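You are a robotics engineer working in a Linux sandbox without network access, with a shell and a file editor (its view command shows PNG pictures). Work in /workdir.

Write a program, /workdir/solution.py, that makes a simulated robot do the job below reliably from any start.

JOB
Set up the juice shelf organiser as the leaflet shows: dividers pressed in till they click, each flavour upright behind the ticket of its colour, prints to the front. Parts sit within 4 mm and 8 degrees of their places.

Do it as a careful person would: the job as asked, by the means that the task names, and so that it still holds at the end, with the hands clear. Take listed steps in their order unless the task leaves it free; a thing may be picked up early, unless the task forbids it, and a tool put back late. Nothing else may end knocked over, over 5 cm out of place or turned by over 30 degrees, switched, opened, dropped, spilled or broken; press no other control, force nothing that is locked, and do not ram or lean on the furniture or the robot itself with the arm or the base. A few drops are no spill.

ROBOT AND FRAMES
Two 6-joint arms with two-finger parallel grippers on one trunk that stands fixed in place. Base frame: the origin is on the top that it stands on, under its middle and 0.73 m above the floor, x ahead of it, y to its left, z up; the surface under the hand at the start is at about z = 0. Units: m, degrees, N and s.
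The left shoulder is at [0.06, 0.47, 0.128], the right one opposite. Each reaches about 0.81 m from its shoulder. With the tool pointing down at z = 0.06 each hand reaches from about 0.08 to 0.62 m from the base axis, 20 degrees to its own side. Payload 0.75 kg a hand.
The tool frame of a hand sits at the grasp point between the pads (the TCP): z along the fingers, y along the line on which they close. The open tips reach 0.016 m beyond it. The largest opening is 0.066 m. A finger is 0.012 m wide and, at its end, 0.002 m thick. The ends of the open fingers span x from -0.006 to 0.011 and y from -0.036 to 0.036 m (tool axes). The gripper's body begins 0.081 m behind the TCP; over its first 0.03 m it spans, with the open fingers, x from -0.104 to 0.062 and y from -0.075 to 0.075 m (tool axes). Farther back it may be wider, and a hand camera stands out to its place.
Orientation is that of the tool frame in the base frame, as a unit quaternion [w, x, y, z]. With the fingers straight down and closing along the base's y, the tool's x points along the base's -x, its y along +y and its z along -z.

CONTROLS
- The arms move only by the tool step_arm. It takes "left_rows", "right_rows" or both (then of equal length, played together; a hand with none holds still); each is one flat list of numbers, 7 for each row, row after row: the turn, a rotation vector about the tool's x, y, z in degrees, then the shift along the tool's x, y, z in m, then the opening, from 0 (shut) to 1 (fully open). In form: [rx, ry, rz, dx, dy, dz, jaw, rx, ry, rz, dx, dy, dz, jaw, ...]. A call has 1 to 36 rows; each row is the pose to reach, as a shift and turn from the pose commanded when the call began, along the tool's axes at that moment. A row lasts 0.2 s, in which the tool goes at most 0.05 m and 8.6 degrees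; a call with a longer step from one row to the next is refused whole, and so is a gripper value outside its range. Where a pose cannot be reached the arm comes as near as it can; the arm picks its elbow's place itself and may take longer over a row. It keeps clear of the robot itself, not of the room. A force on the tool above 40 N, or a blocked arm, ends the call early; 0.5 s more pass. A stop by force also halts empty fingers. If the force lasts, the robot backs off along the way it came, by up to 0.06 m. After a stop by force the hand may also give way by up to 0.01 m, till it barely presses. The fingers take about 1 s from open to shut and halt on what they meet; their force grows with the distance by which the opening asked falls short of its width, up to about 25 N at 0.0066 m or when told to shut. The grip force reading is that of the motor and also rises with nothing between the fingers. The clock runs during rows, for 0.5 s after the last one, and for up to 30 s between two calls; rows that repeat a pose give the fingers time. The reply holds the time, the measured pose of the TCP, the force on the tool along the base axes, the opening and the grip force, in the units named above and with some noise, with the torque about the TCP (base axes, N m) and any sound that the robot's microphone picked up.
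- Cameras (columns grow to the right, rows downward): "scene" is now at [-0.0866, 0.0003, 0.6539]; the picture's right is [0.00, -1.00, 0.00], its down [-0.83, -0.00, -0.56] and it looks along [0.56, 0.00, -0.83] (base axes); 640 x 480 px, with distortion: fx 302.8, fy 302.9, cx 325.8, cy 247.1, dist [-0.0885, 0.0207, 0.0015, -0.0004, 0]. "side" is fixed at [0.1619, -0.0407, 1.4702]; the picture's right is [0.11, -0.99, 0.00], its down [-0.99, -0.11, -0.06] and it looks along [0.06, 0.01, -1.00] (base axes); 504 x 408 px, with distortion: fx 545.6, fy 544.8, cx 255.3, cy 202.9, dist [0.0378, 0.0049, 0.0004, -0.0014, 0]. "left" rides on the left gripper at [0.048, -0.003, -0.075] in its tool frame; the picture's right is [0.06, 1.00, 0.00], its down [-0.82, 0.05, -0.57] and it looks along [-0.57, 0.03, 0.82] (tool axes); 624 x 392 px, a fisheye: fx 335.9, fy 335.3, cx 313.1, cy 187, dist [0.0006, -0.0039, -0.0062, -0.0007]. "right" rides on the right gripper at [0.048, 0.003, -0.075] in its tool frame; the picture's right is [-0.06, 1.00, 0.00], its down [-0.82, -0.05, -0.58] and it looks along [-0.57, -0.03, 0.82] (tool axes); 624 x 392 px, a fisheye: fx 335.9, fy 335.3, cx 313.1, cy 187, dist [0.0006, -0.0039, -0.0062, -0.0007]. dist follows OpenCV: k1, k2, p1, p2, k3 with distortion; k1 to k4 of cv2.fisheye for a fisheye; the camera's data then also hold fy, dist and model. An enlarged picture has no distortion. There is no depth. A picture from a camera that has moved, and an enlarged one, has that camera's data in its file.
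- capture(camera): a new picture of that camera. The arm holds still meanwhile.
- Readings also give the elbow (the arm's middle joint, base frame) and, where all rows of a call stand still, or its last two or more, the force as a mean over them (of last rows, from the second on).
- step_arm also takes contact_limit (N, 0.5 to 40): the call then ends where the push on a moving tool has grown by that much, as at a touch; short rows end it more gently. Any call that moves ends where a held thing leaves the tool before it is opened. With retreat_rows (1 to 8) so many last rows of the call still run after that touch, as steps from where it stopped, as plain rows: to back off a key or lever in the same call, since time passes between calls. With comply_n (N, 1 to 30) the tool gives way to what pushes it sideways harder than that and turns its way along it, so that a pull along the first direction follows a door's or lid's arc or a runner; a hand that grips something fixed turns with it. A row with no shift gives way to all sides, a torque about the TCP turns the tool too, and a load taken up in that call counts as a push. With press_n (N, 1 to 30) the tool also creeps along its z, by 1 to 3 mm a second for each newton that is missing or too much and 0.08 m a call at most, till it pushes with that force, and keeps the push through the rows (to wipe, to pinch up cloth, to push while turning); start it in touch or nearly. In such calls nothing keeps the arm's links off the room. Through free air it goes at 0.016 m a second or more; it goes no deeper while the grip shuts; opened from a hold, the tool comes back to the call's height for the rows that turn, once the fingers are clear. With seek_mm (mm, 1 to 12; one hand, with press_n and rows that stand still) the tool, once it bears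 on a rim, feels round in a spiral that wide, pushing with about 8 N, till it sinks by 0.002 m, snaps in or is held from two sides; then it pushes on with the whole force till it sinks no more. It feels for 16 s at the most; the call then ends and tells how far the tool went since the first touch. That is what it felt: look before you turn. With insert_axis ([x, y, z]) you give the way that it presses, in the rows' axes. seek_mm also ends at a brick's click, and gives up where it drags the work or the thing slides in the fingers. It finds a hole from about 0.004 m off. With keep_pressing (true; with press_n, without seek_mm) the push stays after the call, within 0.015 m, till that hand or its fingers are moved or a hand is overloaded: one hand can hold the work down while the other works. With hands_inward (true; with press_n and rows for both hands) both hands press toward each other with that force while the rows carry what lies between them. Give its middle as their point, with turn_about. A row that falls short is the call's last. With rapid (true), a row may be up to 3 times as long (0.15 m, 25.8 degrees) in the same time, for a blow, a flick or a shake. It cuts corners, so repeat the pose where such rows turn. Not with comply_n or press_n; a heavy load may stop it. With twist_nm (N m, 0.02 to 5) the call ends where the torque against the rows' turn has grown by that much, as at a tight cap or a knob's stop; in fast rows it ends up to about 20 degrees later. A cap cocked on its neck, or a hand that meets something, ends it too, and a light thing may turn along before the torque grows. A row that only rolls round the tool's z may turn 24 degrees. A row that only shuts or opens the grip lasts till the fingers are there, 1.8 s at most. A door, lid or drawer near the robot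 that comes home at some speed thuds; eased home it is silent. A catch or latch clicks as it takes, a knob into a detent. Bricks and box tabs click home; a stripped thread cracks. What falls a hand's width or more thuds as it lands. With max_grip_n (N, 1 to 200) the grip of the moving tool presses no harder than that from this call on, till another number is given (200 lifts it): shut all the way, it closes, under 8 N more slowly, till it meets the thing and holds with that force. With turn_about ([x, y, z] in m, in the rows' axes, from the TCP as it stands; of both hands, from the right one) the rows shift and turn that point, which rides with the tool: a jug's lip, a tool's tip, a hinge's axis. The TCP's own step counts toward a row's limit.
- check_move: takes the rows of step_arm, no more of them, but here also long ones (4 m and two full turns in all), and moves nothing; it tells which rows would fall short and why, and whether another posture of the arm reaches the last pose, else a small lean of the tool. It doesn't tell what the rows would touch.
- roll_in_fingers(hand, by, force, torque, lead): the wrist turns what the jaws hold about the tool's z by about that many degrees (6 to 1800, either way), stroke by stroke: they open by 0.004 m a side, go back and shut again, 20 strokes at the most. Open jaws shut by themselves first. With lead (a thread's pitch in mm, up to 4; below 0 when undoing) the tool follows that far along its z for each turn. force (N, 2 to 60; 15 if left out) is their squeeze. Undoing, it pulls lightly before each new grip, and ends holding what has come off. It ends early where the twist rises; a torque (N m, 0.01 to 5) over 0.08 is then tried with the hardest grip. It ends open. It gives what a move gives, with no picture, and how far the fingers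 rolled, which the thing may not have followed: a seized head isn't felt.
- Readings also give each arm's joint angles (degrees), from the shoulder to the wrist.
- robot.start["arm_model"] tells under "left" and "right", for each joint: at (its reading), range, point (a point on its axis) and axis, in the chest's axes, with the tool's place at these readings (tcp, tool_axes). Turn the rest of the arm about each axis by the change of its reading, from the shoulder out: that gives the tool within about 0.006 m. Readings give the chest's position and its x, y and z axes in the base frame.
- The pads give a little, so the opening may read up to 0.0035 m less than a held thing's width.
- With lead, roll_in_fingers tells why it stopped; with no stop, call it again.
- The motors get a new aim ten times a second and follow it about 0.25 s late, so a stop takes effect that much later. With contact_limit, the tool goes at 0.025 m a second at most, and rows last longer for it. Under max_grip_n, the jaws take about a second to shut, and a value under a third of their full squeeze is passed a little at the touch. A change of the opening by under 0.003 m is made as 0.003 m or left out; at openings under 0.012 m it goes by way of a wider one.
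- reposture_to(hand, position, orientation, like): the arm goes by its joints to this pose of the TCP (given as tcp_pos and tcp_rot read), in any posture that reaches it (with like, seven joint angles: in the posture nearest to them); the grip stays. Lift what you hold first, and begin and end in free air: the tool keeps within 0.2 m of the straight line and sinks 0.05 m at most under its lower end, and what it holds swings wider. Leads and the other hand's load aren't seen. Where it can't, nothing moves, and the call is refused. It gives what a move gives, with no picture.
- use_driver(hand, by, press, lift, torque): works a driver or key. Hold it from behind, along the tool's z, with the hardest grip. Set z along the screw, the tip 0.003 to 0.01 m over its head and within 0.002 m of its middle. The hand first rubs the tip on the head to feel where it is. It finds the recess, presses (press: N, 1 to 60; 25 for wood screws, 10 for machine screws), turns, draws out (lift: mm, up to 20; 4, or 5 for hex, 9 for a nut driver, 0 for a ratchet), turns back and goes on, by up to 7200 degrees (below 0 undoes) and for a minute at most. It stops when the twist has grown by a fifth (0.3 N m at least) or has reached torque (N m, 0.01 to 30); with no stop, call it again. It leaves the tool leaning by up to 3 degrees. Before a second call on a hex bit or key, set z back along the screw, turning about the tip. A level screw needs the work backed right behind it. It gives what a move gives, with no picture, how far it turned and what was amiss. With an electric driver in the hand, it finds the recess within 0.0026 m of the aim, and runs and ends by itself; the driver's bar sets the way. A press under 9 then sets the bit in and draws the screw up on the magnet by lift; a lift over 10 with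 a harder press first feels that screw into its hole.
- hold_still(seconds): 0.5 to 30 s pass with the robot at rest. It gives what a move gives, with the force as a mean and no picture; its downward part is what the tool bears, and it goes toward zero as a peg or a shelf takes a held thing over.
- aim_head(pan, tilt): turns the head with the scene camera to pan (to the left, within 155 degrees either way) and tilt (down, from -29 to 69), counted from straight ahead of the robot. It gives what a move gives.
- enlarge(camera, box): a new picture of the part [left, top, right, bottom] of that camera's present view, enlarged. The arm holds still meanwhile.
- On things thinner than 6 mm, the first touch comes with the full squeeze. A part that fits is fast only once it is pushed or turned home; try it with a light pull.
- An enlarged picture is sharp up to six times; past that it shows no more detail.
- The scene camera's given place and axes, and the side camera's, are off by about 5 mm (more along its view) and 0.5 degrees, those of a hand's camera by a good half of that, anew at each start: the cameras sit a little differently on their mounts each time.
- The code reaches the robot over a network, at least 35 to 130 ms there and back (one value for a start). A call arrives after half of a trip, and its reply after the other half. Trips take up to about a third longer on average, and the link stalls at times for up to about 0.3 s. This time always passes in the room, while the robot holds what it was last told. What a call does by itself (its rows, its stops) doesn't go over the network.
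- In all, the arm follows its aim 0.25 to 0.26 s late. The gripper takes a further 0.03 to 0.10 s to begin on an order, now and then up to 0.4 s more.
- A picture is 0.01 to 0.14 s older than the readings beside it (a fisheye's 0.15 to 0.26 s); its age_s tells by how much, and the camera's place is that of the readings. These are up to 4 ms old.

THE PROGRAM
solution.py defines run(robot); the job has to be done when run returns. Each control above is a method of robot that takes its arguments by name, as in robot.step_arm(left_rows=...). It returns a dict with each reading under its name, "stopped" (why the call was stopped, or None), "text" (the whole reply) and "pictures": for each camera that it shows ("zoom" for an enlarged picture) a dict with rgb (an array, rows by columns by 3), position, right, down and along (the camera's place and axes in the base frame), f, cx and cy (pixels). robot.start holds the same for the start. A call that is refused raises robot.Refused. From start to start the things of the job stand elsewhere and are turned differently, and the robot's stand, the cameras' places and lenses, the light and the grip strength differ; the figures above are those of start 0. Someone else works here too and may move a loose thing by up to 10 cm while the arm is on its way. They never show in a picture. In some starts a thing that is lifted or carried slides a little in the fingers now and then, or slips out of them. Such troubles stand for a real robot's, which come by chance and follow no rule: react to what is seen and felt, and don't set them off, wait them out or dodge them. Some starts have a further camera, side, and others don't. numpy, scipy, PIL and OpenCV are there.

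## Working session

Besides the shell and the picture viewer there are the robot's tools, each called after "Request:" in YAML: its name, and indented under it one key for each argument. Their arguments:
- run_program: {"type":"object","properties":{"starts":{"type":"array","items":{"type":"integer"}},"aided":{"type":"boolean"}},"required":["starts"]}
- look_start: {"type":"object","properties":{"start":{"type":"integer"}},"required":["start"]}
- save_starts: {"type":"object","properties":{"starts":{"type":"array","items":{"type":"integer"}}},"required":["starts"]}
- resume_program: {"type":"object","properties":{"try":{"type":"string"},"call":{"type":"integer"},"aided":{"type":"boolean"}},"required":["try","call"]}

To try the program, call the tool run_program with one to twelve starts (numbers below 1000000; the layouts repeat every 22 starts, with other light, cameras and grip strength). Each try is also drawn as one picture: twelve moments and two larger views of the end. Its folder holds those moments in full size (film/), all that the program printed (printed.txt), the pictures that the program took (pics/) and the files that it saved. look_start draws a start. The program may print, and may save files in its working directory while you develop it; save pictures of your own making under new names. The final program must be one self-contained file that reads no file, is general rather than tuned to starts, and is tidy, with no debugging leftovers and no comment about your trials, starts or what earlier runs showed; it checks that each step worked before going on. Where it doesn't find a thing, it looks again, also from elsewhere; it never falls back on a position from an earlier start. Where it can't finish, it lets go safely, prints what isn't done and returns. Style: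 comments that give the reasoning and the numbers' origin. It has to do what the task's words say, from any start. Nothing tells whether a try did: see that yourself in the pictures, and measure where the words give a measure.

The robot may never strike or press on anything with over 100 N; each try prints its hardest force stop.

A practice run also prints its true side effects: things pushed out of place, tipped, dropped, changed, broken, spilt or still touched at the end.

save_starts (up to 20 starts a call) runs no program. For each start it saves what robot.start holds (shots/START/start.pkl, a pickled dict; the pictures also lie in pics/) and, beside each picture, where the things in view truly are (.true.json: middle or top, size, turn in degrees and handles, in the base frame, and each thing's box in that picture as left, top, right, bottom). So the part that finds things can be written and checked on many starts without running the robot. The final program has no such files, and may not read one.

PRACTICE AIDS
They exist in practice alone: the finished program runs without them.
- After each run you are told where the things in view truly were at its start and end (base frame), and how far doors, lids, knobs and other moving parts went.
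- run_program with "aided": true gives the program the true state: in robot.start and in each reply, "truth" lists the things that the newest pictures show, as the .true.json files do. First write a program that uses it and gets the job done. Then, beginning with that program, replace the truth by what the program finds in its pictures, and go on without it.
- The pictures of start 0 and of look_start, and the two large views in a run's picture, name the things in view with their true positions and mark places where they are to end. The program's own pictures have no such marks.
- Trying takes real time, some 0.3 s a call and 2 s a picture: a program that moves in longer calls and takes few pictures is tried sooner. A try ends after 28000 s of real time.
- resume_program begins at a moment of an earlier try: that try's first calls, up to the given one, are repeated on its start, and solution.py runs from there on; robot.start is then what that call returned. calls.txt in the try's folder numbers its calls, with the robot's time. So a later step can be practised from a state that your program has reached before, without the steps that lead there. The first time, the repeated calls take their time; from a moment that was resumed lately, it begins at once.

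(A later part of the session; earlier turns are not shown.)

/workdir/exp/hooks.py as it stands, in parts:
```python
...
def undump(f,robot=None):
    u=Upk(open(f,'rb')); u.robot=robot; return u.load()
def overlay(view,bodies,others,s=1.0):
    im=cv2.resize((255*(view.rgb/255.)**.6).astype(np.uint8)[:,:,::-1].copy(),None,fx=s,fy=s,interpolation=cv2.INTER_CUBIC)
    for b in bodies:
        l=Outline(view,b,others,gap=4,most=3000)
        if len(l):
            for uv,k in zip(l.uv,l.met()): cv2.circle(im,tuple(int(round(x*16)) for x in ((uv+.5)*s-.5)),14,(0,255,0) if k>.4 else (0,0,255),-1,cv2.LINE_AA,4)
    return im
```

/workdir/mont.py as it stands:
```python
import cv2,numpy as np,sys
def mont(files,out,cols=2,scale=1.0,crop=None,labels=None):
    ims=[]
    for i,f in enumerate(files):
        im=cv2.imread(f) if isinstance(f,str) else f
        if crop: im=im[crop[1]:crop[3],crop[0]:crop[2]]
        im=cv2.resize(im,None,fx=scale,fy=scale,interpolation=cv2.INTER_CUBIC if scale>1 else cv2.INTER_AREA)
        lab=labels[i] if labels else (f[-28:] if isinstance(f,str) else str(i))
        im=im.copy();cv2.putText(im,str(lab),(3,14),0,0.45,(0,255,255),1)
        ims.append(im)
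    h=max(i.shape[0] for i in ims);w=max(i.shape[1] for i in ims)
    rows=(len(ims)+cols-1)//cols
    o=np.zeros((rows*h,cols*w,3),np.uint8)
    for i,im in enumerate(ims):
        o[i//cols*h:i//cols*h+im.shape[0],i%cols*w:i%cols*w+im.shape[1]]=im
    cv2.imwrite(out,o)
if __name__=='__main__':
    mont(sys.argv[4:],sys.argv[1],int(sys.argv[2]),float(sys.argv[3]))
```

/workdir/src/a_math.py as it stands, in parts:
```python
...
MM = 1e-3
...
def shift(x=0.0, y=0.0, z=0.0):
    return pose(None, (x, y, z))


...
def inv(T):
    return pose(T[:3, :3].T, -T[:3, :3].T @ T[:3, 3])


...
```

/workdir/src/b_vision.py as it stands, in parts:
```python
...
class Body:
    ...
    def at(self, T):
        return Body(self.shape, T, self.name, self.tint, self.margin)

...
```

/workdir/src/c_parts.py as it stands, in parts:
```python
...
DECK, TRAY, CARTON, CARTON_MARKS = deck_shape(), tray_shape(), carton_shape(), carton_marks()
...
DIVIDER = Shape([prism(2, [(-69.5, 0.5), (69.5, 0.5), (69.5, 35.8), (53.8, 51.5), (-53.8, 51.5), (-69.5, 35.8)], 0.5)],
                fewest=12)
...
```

```bash
cd /workdir; for r in 024_start2[2345] 025_start2[689]; do for d in runs/$r; do awk '/ f [0-9]/{gsub(/[\[\]]/,""); s=s" "$4":"$6"/"$7} /heard/{s=s" !"} / lower /{if($4=="divider")print s,$5; s=""}' $d/log.txt | head -5| tr '\n' '|' | cut -c1-420; echo; done; done; cat > exp/m17.py <<'E'
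from dev import *
views,bodies,b,T,g,g2,deck,op=undump('runs/025_start26/dbg/0184_hand.pkl')
B=b.at(T@inv(g2.tool)); v=views[0]; ims=[]
v.blockers=v.blockers+[B]
T0=deck.T; 
for dy in (0,18):
    bs=[x.at(T0@shift(y=dy*MM)@inv(T0)@x.T) if x is deck or x.on is deck else x for x in bodies]; D=bs[bodies.index(deck)]
    ims.append(overlay(v,[x for x in bs if x.shape in (DECK,DIVIDER)],bs))
ims.append(overlay(views[1],[B,deck],bodies))
ims.append(cv2.imread('runs/025_start27/pics/047_zoom.png'))
mont(ims,'v/a.png',4,.65)
E
./py exp/m17.py; sed -n '/^def support/,/^def edge_maps/p' src/b_vision.py
```

```text
 0:-0.4/1.0 8:-0.4/0.6 ! 16:-0.4/-0.5 True| 0:-0.2/2.8 8:0.0/0.2 ! 16:-0.1/-0.4 True| 0:0.8/3.4 8:0.8/0.8 ! 16:0.3/-0.1 True| 0:0.4/5.5 ! 8:0.7/-0.1 True|

 0:0.8/2.5 8:0.9/1.4 ! 16:1.0/0.3 True| 0:-0.2/3.5 ! 8:-0.5/2.1 True| 0:1.0/1.8 8:0.5/1.3 16:-0.0/1.0 ! 24:0.3/0.1 True| 0:0.9/2.2 8:0.2/0.8 ! 16:0.5/-0.1 True|

 0:0.5/1.8 ! 8:0.6/-0.1 True| 0:-0.2/2.7 ! 8:-0.6/0.3 True| 0:0.8/1.9 ! 8:0.8/0.5 True| 0:-0.4/3.8 8:0.4/0.9 ! 16:-0.0/-0.5 True|

 0:1.2/9.5 8:0.3/8.7 8:0.9/1.1 ! 16:0.8/-0.3 True| 0:1.3/1.8 8:1.2/1.6 16:1.3/1.5 ! 24:0.9/0.3 True| 0:-0.5/3.8 8:-0.8/1.5 ! 16:-0.3/0.2 True| 0:-1.2/3.2 8:-1.2/1.1 ! 16:-1.1/0.0 True|

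 0:0.2/2.3 8:0.2/1.9 ! 16:0.2/1.1 True| 0:1.1/8.7 8:-1.0/4.4 16:-1.0/4.4 24:-0.9/4.2 32:-0.9/4.2 False| 0:-0.3/1.2 8:0.4/0.8 ! 16:0.4/-0.5 True| 0:0.6/0.4 8:0.9/-0.1 16:0.6/-0.2 24:0.1/-0.2 32:0.3/-0.4 True| 0:0.8/7.8 8:-0.2/4.4 16:-0.2/4.4 24:-0.2/4.3 32:-0.1/4.2 False|

 0:0.9/3.4 8:0.6/0.9 16:0.7/0.7 ! 24:0.3/-0.4 True| 0:1.5/8.9 8:0.0/4.4 16:-0.1/4.4 24:-0.0/4.4 32:-0.1/4.3 False| 0:0.7/3.4 8:0.7/1.2 ! 16:0.7/0.2 True| 0:-0.1/2.4 8:0.2/0.5 ! 16:0.4/-0.5 True| 0:-0.0/1.6 8:-0.6/1.0 ! 16:-0.3/-0.3 True|

 0:0.5/3.1 8:0.1/1.4 ! 16:0.1/0.2 True| 0:0.1/3.2 8:0.2/1.8 ! 16:0.0/0.5 True| 0:0.5/3.7 8:0.5/1.8 ! 16:-0.1/0.8 True| 0:0.4/4.4 8:0.7/2.9 ! 16:0.1/2.1 True|

def support(views, body, others, within=1.3):
    """The share of a body's rims and drawn lines that the pictures bear out, and how many points tell so."""
    met = []
    for view in views:
        line = Outline(view, body, others)
        if len(line):
            met.append(line.met(within)[line.plain])
    met = np.concatenate(met + [np.zeros(0)])
    return (float(met.mean()) if len(met) else 0.0), len(met)


def edge_maps(image, plain):
```

View /workdir/v/a.png

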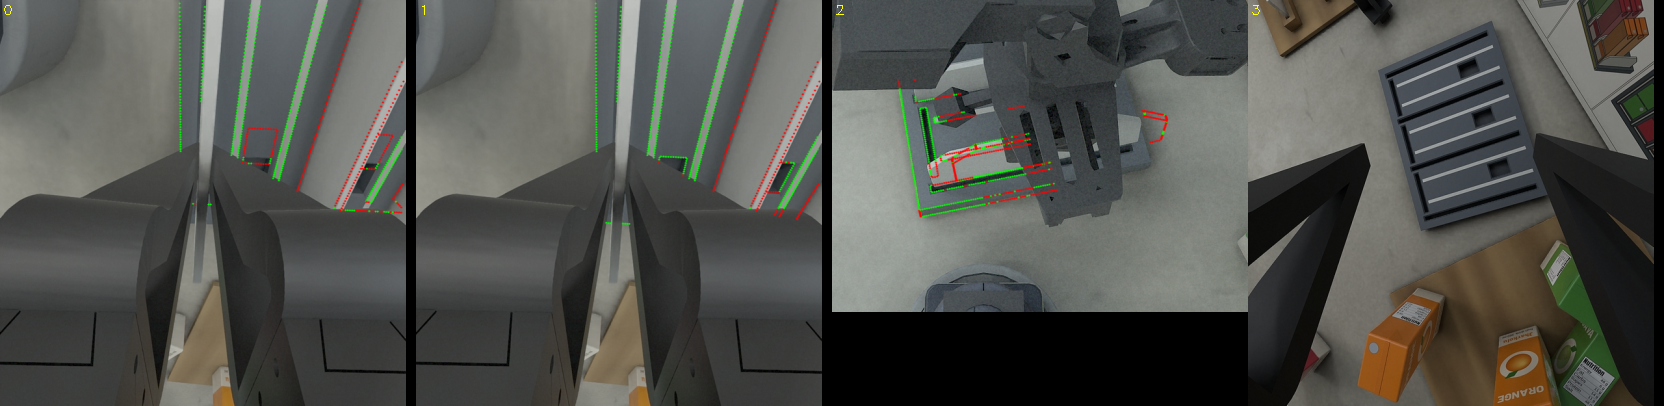

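```bash
cd /workdir; grep -h 'first deck' runs/025_start2[67]/log.txt | cut -c1-70; ./lg 025_start26 113 137 'look tray' | sed 's/yaw.*tilt/t/; s/local.*sup/sup/'; sed -n '126,131p' runs/025_start26/calls.txt | cut -c1-250; echo; ./lg 025_start29 495 545 'look deck' | sed 's/yaw.*tilt/t/; s/local.*sup/sup/'
```

```text
16 5 first deck [272.1 15.6] -37 tray [320.8 310.9] missing [] ('guava
16 5 first deck [404.4 -100.6] 79 tray [365.6 272.1] missing [] ('guav
113 246    f 8 [-1.3 -1.0 4.4 0.1 0.2 -0.2] [-0.9 2.5 16.6]
114 249    f 16 [-1.2 -1.0 4.4 0.1 0.2 -0.1] [0.3 2.9 22.3]
115 251    f 24 [-1.2 -0.9 4.2 0.1 0.1 -0.1] [-1.2 6.5 26.0]
116 254    f 32 [-1.2 -0.9 4.2 0 0 -0.1] [-0.4 5.1 31.0]
117 256  lower divider False [250.5 -1.9 4.0] lean 0 [-0.8 -1.1 4.8 -0.1 0 -0.1] [-33.9 -1.0 34.8] TRUE [-31.8 -0.4 35.0] t 4
120 260  look deck [-0.2 0 0 0 0 0] sup 0.83 500
121 260  in_hand divider [0.0 2.2 0.5 3.8 0 0] share 0.75 views 2 open 2.8 [-32.5 -0.4 52.7] TRUE [-31.8 -0.4 53.0] t 4
125 272    f 0 [-0.6 -0.3 1.2 -0.7 -0.3 -0.2] [6.5 -14.7 -0.6]
126 274    f 8 [-0.9 0.4 0.8 0.4 0.1 -0.4] [4.6 -8.7 4.2]
127 277 heard: snap
127 277    f 16 [-0.9 0.4 -0.5 0 0.1 -0.1] [-3.9 11.8 10.2]
128 279  lower divider True [250.6 -1.8 4.0] lean 4 [-0.9 0.4 -0.3 -0.1 0 -0.1] [-33.8 0.4 29.7] TRUE [-32.8 -0.2 30.0] t 0
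131 283  look deck [0.3 -0.1 0 0 0 -0.1] sup 0.94 500
132 283  sight 0.82 2
132 283  check divider True 0 mm 0 deg [-33.0 0 30.0] TRUE [-32.8 -0.2 30.0] t 0
134 290  look_at divider [-0.4 0.7 0 0 0 0] share 0.62
134 290 grip left divider [389.1 379.5 34.0] at [0.0 0 35.0] w 4 lean 0 open 22
126 274.5 s step_arm
127 276.9 s step_arm
128 278.9 s step_arm
129 280.1 s step_arm
130 282.7 s step_arm
131 282.8 s enlarge

496 1118  look_at guava carton [-1.9 -1.6 -2.1 -0.5 0 -0.1] share 0.32
496 1118 grip right guava carton [556.8 -458.8 20.9] at [0.0 0 64.0] w 46 lean 30 open 64
502 1131  gripped 44.5 [-1.6 0.6 -1.9 0 0 -0.3]
506 1144  in_hand guava carton [0.4 -0.1 -0.5 -0.3 -0.3 -0.4] share 0.56 views 1 open 44.5 [-228.7 284.5 96.1] TRUE [-231.8 285.9 98.0] yaw 
510 1154    f 2 [-0.5 -0.6 -1.0 0 0 0.3] [0.9 0.7 2.2]
511 1156  lower guava carton True [440.0 -300.0 7.5] lean 60 [-0.4 -0.6 -1.3 0 -0.1 0.1] [-229.9 286.4 66.1] TRUE [-230.8 286.0 68.0] yaw -1
515 1166  look_at guava carton [-2.9 0 0.4 0.1 0 0.5] share 0.87
515 1166 grip right guava carton [437.1 -300.2 67.9] at [0.0 0 99.0] w 46 lean 10 open 64
521 1180  gripped 44.5 [0.1 0.4 -0.8 -0.1 -0.1 -0.1]
526 1192  in_hand guava carton [0.0 0 0 0 0 0] share 02 views 2 open 44.5 [-65.1 -63.0 128.9] 
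529 1196  in_hand guava carton [0.0 0 0 0 0 0] share -0.15 views 2 open 44.5 [-66.6 -63.9 127.6] 
536 1215    f 2 [-0.5 -0.1 0.6 -0.2 0.1 -0.1] [-1.7 -3.6 -1.7]
537 1217  lower guava carton True [297.1 37.3 16.0] lean 10 [-0.4 0.5 0.3 0 0.1 -0.1] [-66.3 -41.1 76.3] 
541 1221  sight -0.21 2
545 1232  sight -0.21 1
545 1232  check front guava carton False 3.4 mm 1.0 deg [-63.9 -38.3 76.0] 
545 1232 PRINT Looking again: the front guava carton didn't stay
```

```bash
cd /workdir; wc -l src/*.py; ls runs | tail -8; cat mk; free -m
```

```text
    94 src/a_math.py
   396 src/b_vision.py
   117 src/c_parts.py
   535 src/d_find.py
    58 src/e_clear.py
   292 src/f_arm.py
    84 src/g_route.py
   426 src/h_world.py
   296 src/i_plan.py
   414 src/j_work.py
  2712 total
024_start22
024_start23
024_start24
024_start25
025_start26
025_start27
025_start28
025_start29
#!/bin/sh
# ./mk [LIMIT_S] [RESUME_SNAPSHOT] [STOP_AT] : dev build with logging
cd /workdir; cat src/*.py exp/hooks.py > solution.py
echo "LIMIT=${1:-9000}; RESUME='${2:+/workdir/}$2'; STOP_AT='$3'" >> solution.py; cat exp/tail.py >> solution.py
./py -c "compile(open('solution.py').read(),'s','exec')"
               total        used        free      shared  buff/cache   available
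Mem:            3984         342        3402          13         470        3642
Swap:              0           0           0
```

```bash
cd /workdir; cat src/j_work.py
```

```text
# ------------------------------------------------------------------ the job


class Seat:
    """A place in the deck for one part.  Slots and sockets are `depth` deep.  The part is aimed `back` mm behind it."""

    def __init__(self, name, shape, tint, x, y, depth, back=0):
        self.name, self.shape, self.tint, self.depth, self.back = name, shape, tint, depth * MM, back * MM
        self.T = shift(x * MM, y * MM, (16 - depth) * MM)
        self.flips = (np.eye(4), turn(EZ, math.pi)) if shape is DIVIDER else (np.eye(4),)
        self.part = None

    def suits(self, body):
        return body.shape is self.shape and body.tint == self.tint

    def aims(self, deck):
        return [deck.T @ self.T @ shift(y=self.back) @ flip for flip in self.flips]

    def error(self, deck, body):
        """How far the worst of the middles of a part's top and foot is from its place, and by how much it is turned."""
        ends = body.shape.corners.max(0) * [0 * EZ, EZ]
        return min((np.linalg.norm(apply(T, ends) - apply(body.T, ends), axis=1).max(), apart(T, body.T)[1])
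                   for T in (deck.T @ self.T @ flip for flip in self.flips))

    def holds(self, deck, body):
        """Whether a part is within the job's 4 mm and 8 degrees, less what the cameras may be off by."""
        distance, angle = self.error(deck, body)
        return distance < 2.9 * MM and angle < 4.5 * DEG


def seats_for(lanes):
    """The leaflet's steps in their order.  Its rows of cartons are only 3 mm apart, so each is aimed a little away."""
    seats = [Seat("divider", DIVIDER, None, x, 0, 12) for x in SLOTS]
    seats += [Seat("back stop", STOP, "stop", x, 36, 10.5) for x in LANES]
    seats += [Seat(name + " ticket", TICKET, name, x, -66, 12) for x, name in zip(LANES, lanes)]
    return seats + [Seat(f"{row} {name} carton", CARTON, name, x, y, 0, back)
                    for row, y, back in (("back", -1, 0.7), ("front", -41, -0.7)) for x, name in zip(LANES, lanes)]


class Job:
    def __init__(self, world):
        self.world, self.planner, self.seats = world, Planner(world), seats_for(world.lanes)

    @property
    def loose(self):
        """The things that are neither in their seats nor in the tray's slots."""
        seated = [seat.part for seat in self.seats]
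        return [b for b in self.world.things if b not in seated and (b.shape in (CARTON, STOP) or tilt_of(b.T) > 5 * DEG)]

    def to_do(self):
        for seat in self.seats:
            if seat.part not in self.world.things:
                seat.part = None
        return [seat for seat in self.seats if not seat.part]

    # -- skills

    def take(self, move, choose):
        """Goes to a thing, looks at it, grips it and lifts it clear.  `choose` plans anew after the look."""
        world, arm, body = self.world, move.arm, move.body
        world.park(world.other(arm))
        for _ in range(4):
            arm.jaw = move.access.opening / FULL_OPENING
            world.travel(arm, body.T @ move.grip.tool @ shift(z=-move.access.back))
            world.look_at(arm, body)
            move = choose(arm, body)
            if not move:
                return None
            tool = body.T @ move.grip.tool
            over = tool @ shift(z=-move.access.back)
            distance, angle = apart(arm.T, over)
            if distance < 0.022 and angle < 12 * DEG:
                break
        else:
            raise Trouble(f"can't settle on a grip for the {body.name}")
        self.planner.failures[body, id(move.grip)] += 0.7
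        self.grip(arm, body, move.grip, move.access.opening, over)
        world.things.remove(body)
        arm.way_out = [shift(*lift) @ arm.T for lift in move.access.lifts]
        self.come_out(arm)
        return move

    def grip(self, arm, body, grip, opening, over):
        tool = body.T @ grip.tool
        arm.jaw = opening / FULL_OPENING
        arm.go(over, speed=0.06)
        arm.way_out = [over]
        arm.edge_to(tool)
        if apart(arm.T, tool)[0] < 6 * MM:
            arm.settle(tool, 1.2 * MM)
        if apart(arm.T, tool)[0] > 3 * MM:
            raise Trouble(f"the fingers don't get to the {body.name}")
        arm.fingers(0, SQUEEZE[body.shape])
        # The pads give, so the opening reads up to 3.5 mm less than the width.
        if not max(MM, grip.width - 5.5 * MM) < arm.opening < grip.width + 1.5 * MM:
            arm.fingers(opening)
            raise Trouble(f"the fingers missed the {body.name}")
        # Closing has drawn the thing to the middle between the pads.
        off = apply(inv(tool), apply(arm.T, PADS)) - PADS
        arm.held, arm.grip = body, grip._replace(tool=grip.tool @ shift(off[0], 0, off[2]))

    @staticmethod
    def come_out(arm):
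        way, arm.way_out = arm.way_out, []
        arm.go(*way, speed=0.06, free=False)

    def hover(self, arm, goals, flat):
        """Brings the held thing over one of the goals, which `goals()` gives as they are then believed to be,
        and measures there how it sits in the hand.  Returns that goal and its Access."""
        world, body, looked, doubts = self.world, arm.held, False, 0
        for _ in range(6):
            move = self.planner.best([body], [(0, T) for T in goals()], False, [arm])
            if not move:
                return None
            way = access(world.own_space(arm), body, arm.grip, move.goal, LEAVING)
            over = shift(*way.lifts[-1]) @ move.goal @ arm.grip.tool
            distance, angle = apart(arm.T, over)
            if distance > 8 * MM or angle > 4 * DEG or not looked:
                world.park(world.other(arm))
                world.travel(arm, over)
            if looked and distance < 0.035 and angle < 8 * DEG:
                return move.goal, way
            views = [world.look(arm, flat)]
            if flat and body.shape is not TICKET:  # the head sees a ticket only edge on
                views += world.head_view(apply(arm.T, 0.03 * EZ), flat)
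            # If the fingers hide too much of it, it is taken to sit as it was gripped; the rest goes by feel.
            doubts += world.look_in_hand(arm, views) < 0.2
            looked = doubts != 1
        raise Trouble(f"the {body.name} doesn't come to rest over its place")

    @staticmethod
    def entry(arm, goal, depth):
        """The poses by which the held part goes from above its hole till it is half in.  The chamfers can't guide
        the ends of a plate, which would rather swing in the pads.  So one corner dips in first and is slid to the
        slot's end, and that brings the other corner over the other end."""
        if arm.held.shape is STOP:
            return [goal @ shift(z=depth + z * MM) for z in (4, -6)]
        half = arm.held.shape.corners.max(0)[:2]
        along = np.eye(3)[half.argmax()]
        along = along * np.sign(goal[:3, :3] @ along @ (goal - arm.shoulder)[:3, 3] + 1e-9)
        corner = shift(*along * half.max())
        tipped = corner @ turn(np.cross(EZ, along), min(5 * DEG, 3.5 * MM / half.max())) @ inv(corner)
        steps = ((-1.7, 4, tipped), (-1.7, -4.5, tipped), (1.3, -4.5, tipped), (1, -6, np.eye(4)))
        return [goal @ shift(*along * ahead * MM + EZ * (depth + z * MM)) @ T for ahead, z, T in steps]

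    def insert(self, arm, goal, depth, clicks, offset):
        """Pushes the held part into a hole.  Returns whether it got to the bottom, or clicked if it has to.
        An arm that meets a rim is shoved outward, so it aims `offset` towards its shoulder, at the rim that guides."""
        inward = offset * unit((arm.shoulder - goal)[:3, 3] * [1, 1, 0])
        if arm.held.shape in PLATES:
            across = goal[:3, arm.held.shape.corners.max(0).argmin()]
            inward = across * (across @ inward)
        mouth, *steps = [shift(*inward) @ T @ arm.grip.tool for T in self.entry(arm, goal, depth)]
        arm.edge_to(mouth)
        arm.settle(mouth)
        arm.clicked = False
        arm.go(*steps, speed=0.02, free=False, push=0)
        for newtons in (8, 15, None):  # the chamfer has to overcome the friction of the joints, or of the deck
            lag = arm.T[2, 3] - steps[-1][2, 3]
            if lag < 3 * MM:
                break
            if not newtons:
                return False
            arm.go(shift(z=lag - MM) @ steps[-1], speed=0.02, free=False, push=newtons)
        tool = goal @ arm.grip.tool
        for newtons in (8, 16, 24, 32) if clicks else (5, 12):
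            arm.go(tool, speed=0.02, free=False, push=newtons)
            low = arm.T[2, 3] < tool[2, 3] + 2 * MM
            if arm.clicked if clicks else low:
                break
        arm.follow([arm.q], free=False)
        return low or clicks and arm.clicked

    @staticmethod
    def set_down(arm, goal):
        """Stands the held thing down, anew if the readings put it off its place.  Returns whether it got down."""
        tool, lead = goal @ arm.grip.tool, np.eye(4)
        arm.edge_to(shift(z=5 * MM) @ tool)
        for _ in range(4):
            arm.settle(shift(z=5 * MM) @ lead @ tool)
            for newtons in (2, 5):
                arm.go(lead @ tool, speed=0.02, free=False, push=newtons)
                if arm.T[2, 3] < tool[2, 3] + 2 * MM:
                    break
            else:
                return False
            arm.follow([arm.q], free=False)
            off = (arm.T @ inv(arm.grip.tool) - goal)[:2, 3]
            if np.linalg.norm(off) < 1.5 * MM:
                break
            lead = shift(*-0.5 * off) @ lead
        return True

    def let_go(self, arm, goal, way):
        body = arm.held
        body.T, arm.held = goal, None
        self.world.add(body)
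        arm.way_out = [arm.T @ shift(z=-way.back)]
        arm.fingers(way.opening)
        self.come_out(arm)
        return body

    def put(self, arm, goals, flat=None, depth=0.0):
        """Puts the held thing down, or into a hole of a flat thing.  Returns it, or None if there is no way to."""
        for offset in (0.7, 1.5, -0.5, 2.3):
            found = self.hover(arm, goals, flat)
            if not found:
                return None
            goal, way = found
            poses = [shift(*lift) @ goal @ arm.grip.tool for lift in way.lifts]
            arm.go(*poses[::-1], speed=0.05)
            arm.way_out = poses
            arm.settle(poses[0], 1.2 * MM)
            clicks = arm.held.shape is DIVIDER and flat is self.world.deck
            if self.insert(arm, goal, depth, clicks, offset * MM) if depth else self.set_down(arm, goal):
                self.planner.failures.clear()
                return self.let_go(arm, goal, way)
            self.come_out(arm)
        raise Trouble(f"the {arm.held.name} doesn't go in")

    def sight(self, arm, seat, body):
        """Fits a part that has been put into a seat, and returns the share of it that the cameras make out."""
        world, seated = self.world, inv(self.world.deck.T) @ body.T
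        views = []
        with contextlib.suppress(Trouble):  # the cartons may hide the deck from the hand
            views += [world.look(arm, world.deck)]
        views += world.head_view(body.middle, world.deck)
        if not views:
            raise Trouble("the deck isn't where it was")
        aimed, others = world.deck.T @ seated, world.bodies(body)
        trial = body.at(aimed)
        if not seat.depth:
            starts = [aimed @ shift(x * MM, y * MM) for x, y in itertools.product((0, -3, 3), repeat=2)]
            spread = ((4 * MM, 4 * MM, 0.5 * MM), (0.5 * DEG, 0.5 * DEG, 4 * DEG))
            return best_of(views, body, starts, others, lambda b: [near_to(b, b.T, *spread)])
        # A hole holds a part to a fraction of a millimetre, unless it is only part way in.
        share = best_of(views, trial, [aimed], others, lambda b: [near_to(b, aimed, 0.7 * MM, 0.5 * DEG)])
        starts = [shift(z=z * MM) @ aimed for z in (0, 4, 8, 12)]
        better = best_of(views, trial, starts, others, lambda b: [near_to(b, b.T, 3 * MM, 2 * DEG)])
        if better > max(0.3, share + 0.1) and not seat.holds(world.deck, trial):
            share, body.T = better, trial.T
        return share

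    def check(self, seat, body, arm=None):
        """Counts a seat as filled if the part is seen in it: by the hand that let it go, or else from farther off."""
        world, seated = self.world, inv(self.world.deck.T) @ body.T
        if not arm or self.sight(arm, seat, body) < 0.3 or seat.depth and not seat.holds(world.deck, body):
            body.T, skin = world.deck.T @ seated, body.shape.skin
            arm = world.stand_off(apply(body.T, skin[:, :3]), skin[:, 3:] @ body.T[:3, :3].T)
            if not arm or self.sight(arm, seat, body) < 0.22:
                world.lose(body)
                raise Trouble(f"the {seat.name} didn't stay")
        if seat.holds(world.deck, body):
            seat.part = body

    # -- what to do next

    def set_aside(self, body, kept_clear=(), depth=0):
        """Stands a thing on a free spot, or first something that keeps it from being taken."""
        planner, others = self.planner, [b for b in self.loose if b is not body]
        kept_clear = [self.world.deck, *kept_clear]
        for burden in planner.burdens(body, others) if depth < 2 and body in self.world.things else ():
            if self.set_aside(burden, kept_clear, depth + 1):
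                return True
        move = planner.aside(body, kept_clear)
        if not move:
            move = depth < 2 and planner.aside(body, kept_clear, others)
            return bool(move) and any(self.set_aside(b, kept_clear, depth + 1) for b in planner.in_the_way(move, others))
        if not move.arm.held:
            move = self.take(move, lambda arm, _: planner.aside(body, kept_clear, arms=[arm]))
        if move and body.shape in PLATES:
            self.put(move.arm, lambda: self.world.vacant_slots(body.shape), self.world.tray, 14 * MM)
        elif move:
            self.put(move.arm, lambda: [move.goal])
        return True

    def fill(self, seat):
        """Makes one move towards filling a seat."""
        world, planner = self.world, self.planner
        held = [arm.held for arm in world.arms if arm.held]
        parts = held or [b for b in world.things if seat.suits(b) and all(b is not s.part for s in self.seats)]
        if not parts:
            raise Trouble(f"can't find the {seat.name}")
        for body in parts:
            if not held and seat.holds(world.deck, body):  # it was put there, but a mishap kept it from being checked
                return self.check(seat, body)

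        def plan(bodies, **options):
            return planner.best(bodies, [(0, T) for T in seat.aims(world.deck)], True, **options)

        if seat.suits(parts[0]):
            move = plan([b for b in parts if b in held or not planner.burdens(b, self.loose)])
            if move and move.grip.final:
                if held or self.take(move, lambda arm, body: plan([body], arms=[arm])):
                    if self.put(move.arm, lambda: seat.aims(world.deck), world.deck, seat.depth):
                        self.check(seat, move.body, move.arm)
                    else:
                        self.set_aside(move.body)
                return
            move = plan(parts, without=self.loose)
            if move and not held:
                others = [b for b in self.loose if b is not move.body]
                if any(self.set_aside(b) for b in planner.burdens(move.body, others) + planner.in_the_way(move, others)):
                    return
        for body in sorted(parts, key=lambda b: tilt_of(b.T) < 10 * DEG):
            if (held or body in self.loose) and self.set_aside(body):
                return
        for body in parts if seat.shape is STOP and not held else ():  # it may be no back stop at all
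            world.mirages.append(body.at(body.T))
            world.lose(body)
        raise Trouble(f"no way to take the {seat.name}")

    def bring_deck(self):
        """Makes one move towards having the deck where both arms reach all of it."""
        world, deck, loose = self.world, self.world.deck, self.loose
        poses, met = self.planner.deck_way(loose)
        hold = poses and self.planner.deck_grip(poses, loose)
        held = [arm.held for arm in world.arms if arm.held]
        if held and (not hold or met or hold[2]) and self.set_aside(held[0]):
            return
        if not hold:
            raise Trouble("no way to move the deck")
        arm, grip, more = hold
        if met + more:
            if not any(self.set_aside(body, [deck.at(T) for T in poses[::2]] + [deck.at(poses[-1])]) for body in met + more):
                raise Trouble("can't clear the way for the deck")
            return
        world.park(world.other(arm))
        arm.jaw = (grip.width + 7 * MM) / FULL_OPENING
        world.travel(arm, shift(z=0.05) @ deck.T @ grip.tool)
        world.look(arm, deck)
        self.grip(arm, deck, grip, arm.jaw * FULL_OPENING, shift(z=0.02) @ deck.T @ grip.tool)
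        arm.held = None
        try:
            path = [arm.joints(T @ grip.tool) for T in poses]
            if any(q is None for q in path):
                raise Trouble("the deck's way is out of reach")
            arm.follow(path, speed=0.05 if self.seats[-6].part else 0.08, free=False)
        finally:
            world.move_flat(deck, level_part(arm.T @ inv(grip.tool)))
            arm.follow([arm.q], free=False)
            arm.way_out = [shift(z=0.05) @ arm.T]
            arm.fingers(grip.width + 7 * MM)
        self.come_out(arm)
        world.survey()

    def recover(self):
        """Gets the hands into free air and looks at the whole table again."""
        world = self.world
        for arm in world.arms:
            if arm.held and (arm.opening < max(MM, arm.grip.width - 5.5 * MM) or "left the tool" in arm.reply["text"]):
                arm.held.T = arm.T @ inv(arm.grip.tool)
                world.missing.append(arm.held)
                arm.held = None
            if arm.way_out:
                self.come_out(arm)
        world.survey()

    def work(self, mishaps):
        """Goes on till all is seen to be in place, or till 25 moves in a row, or 8 mishaps, have brought no progress."""
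        fewest, troubled = math.inf, False
        while True:
            if len(self.to_do()) < fewest:
                fewest, moves, troubles = len(self.to_do()), 0, 0
            if moves > 25 or troubles > 8:
                return
            moves += 1
            try:
                if troubled:
                    self.recover()
                troubled, seats = False, self.to_do()
                if not seats:
                    self.world.survey()
                    if not self.to_do():
                        return
                elif self.planner.is_handy(self.world.deck.T):
                    self.fill(seats[0])
                else:
                    self.bring_deck()
            except mishaps as mishap:
                print(f"Looking again: {mishap}")
                troubled, troubles = True, troubles + 1

    def leave(self, mishaps):
        """Puts down what is still held, and takes the hands away."""
        for arm in self.world.arms:
            with contextlib.suppress(*mishaps):
                if arm.way_out:
                    self.come_out(arm)
                if arm.held:
                    self.set_aside(arm.held)
            with contextlib.suppress(*mishaps):
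                self.world.park(arm)


def run(robot):
    cv2.setNumThreads(1)
    mishaps = (Trouble, robot.Refused, ValueError)  # a fit to a picture that shows nothing of use ends in a ValueError
    # Tilted by 58 degrees, the head sees from the top's near edge to the leaflet's head.
    for pan, tilt in ((0, 58), (5, 56), (-5, 60), (0, 54)):
        try:
            world = World(robot, pan, tilt)
            world.get_ready()
            break
        except mishaps as mishap:
            print(f"Looking again: {mishap}")
    else:
        print("Not done: the whole job, since its parts couldn't be made out.")
        return
    job = Job(world)
    job.work(mishaps)
    job.leave(mishaps)
    left = [seat.name for seat in job.to_do()]
    print("Not done: " + ", ".join(left) if left else "The organiser is set up.")
```

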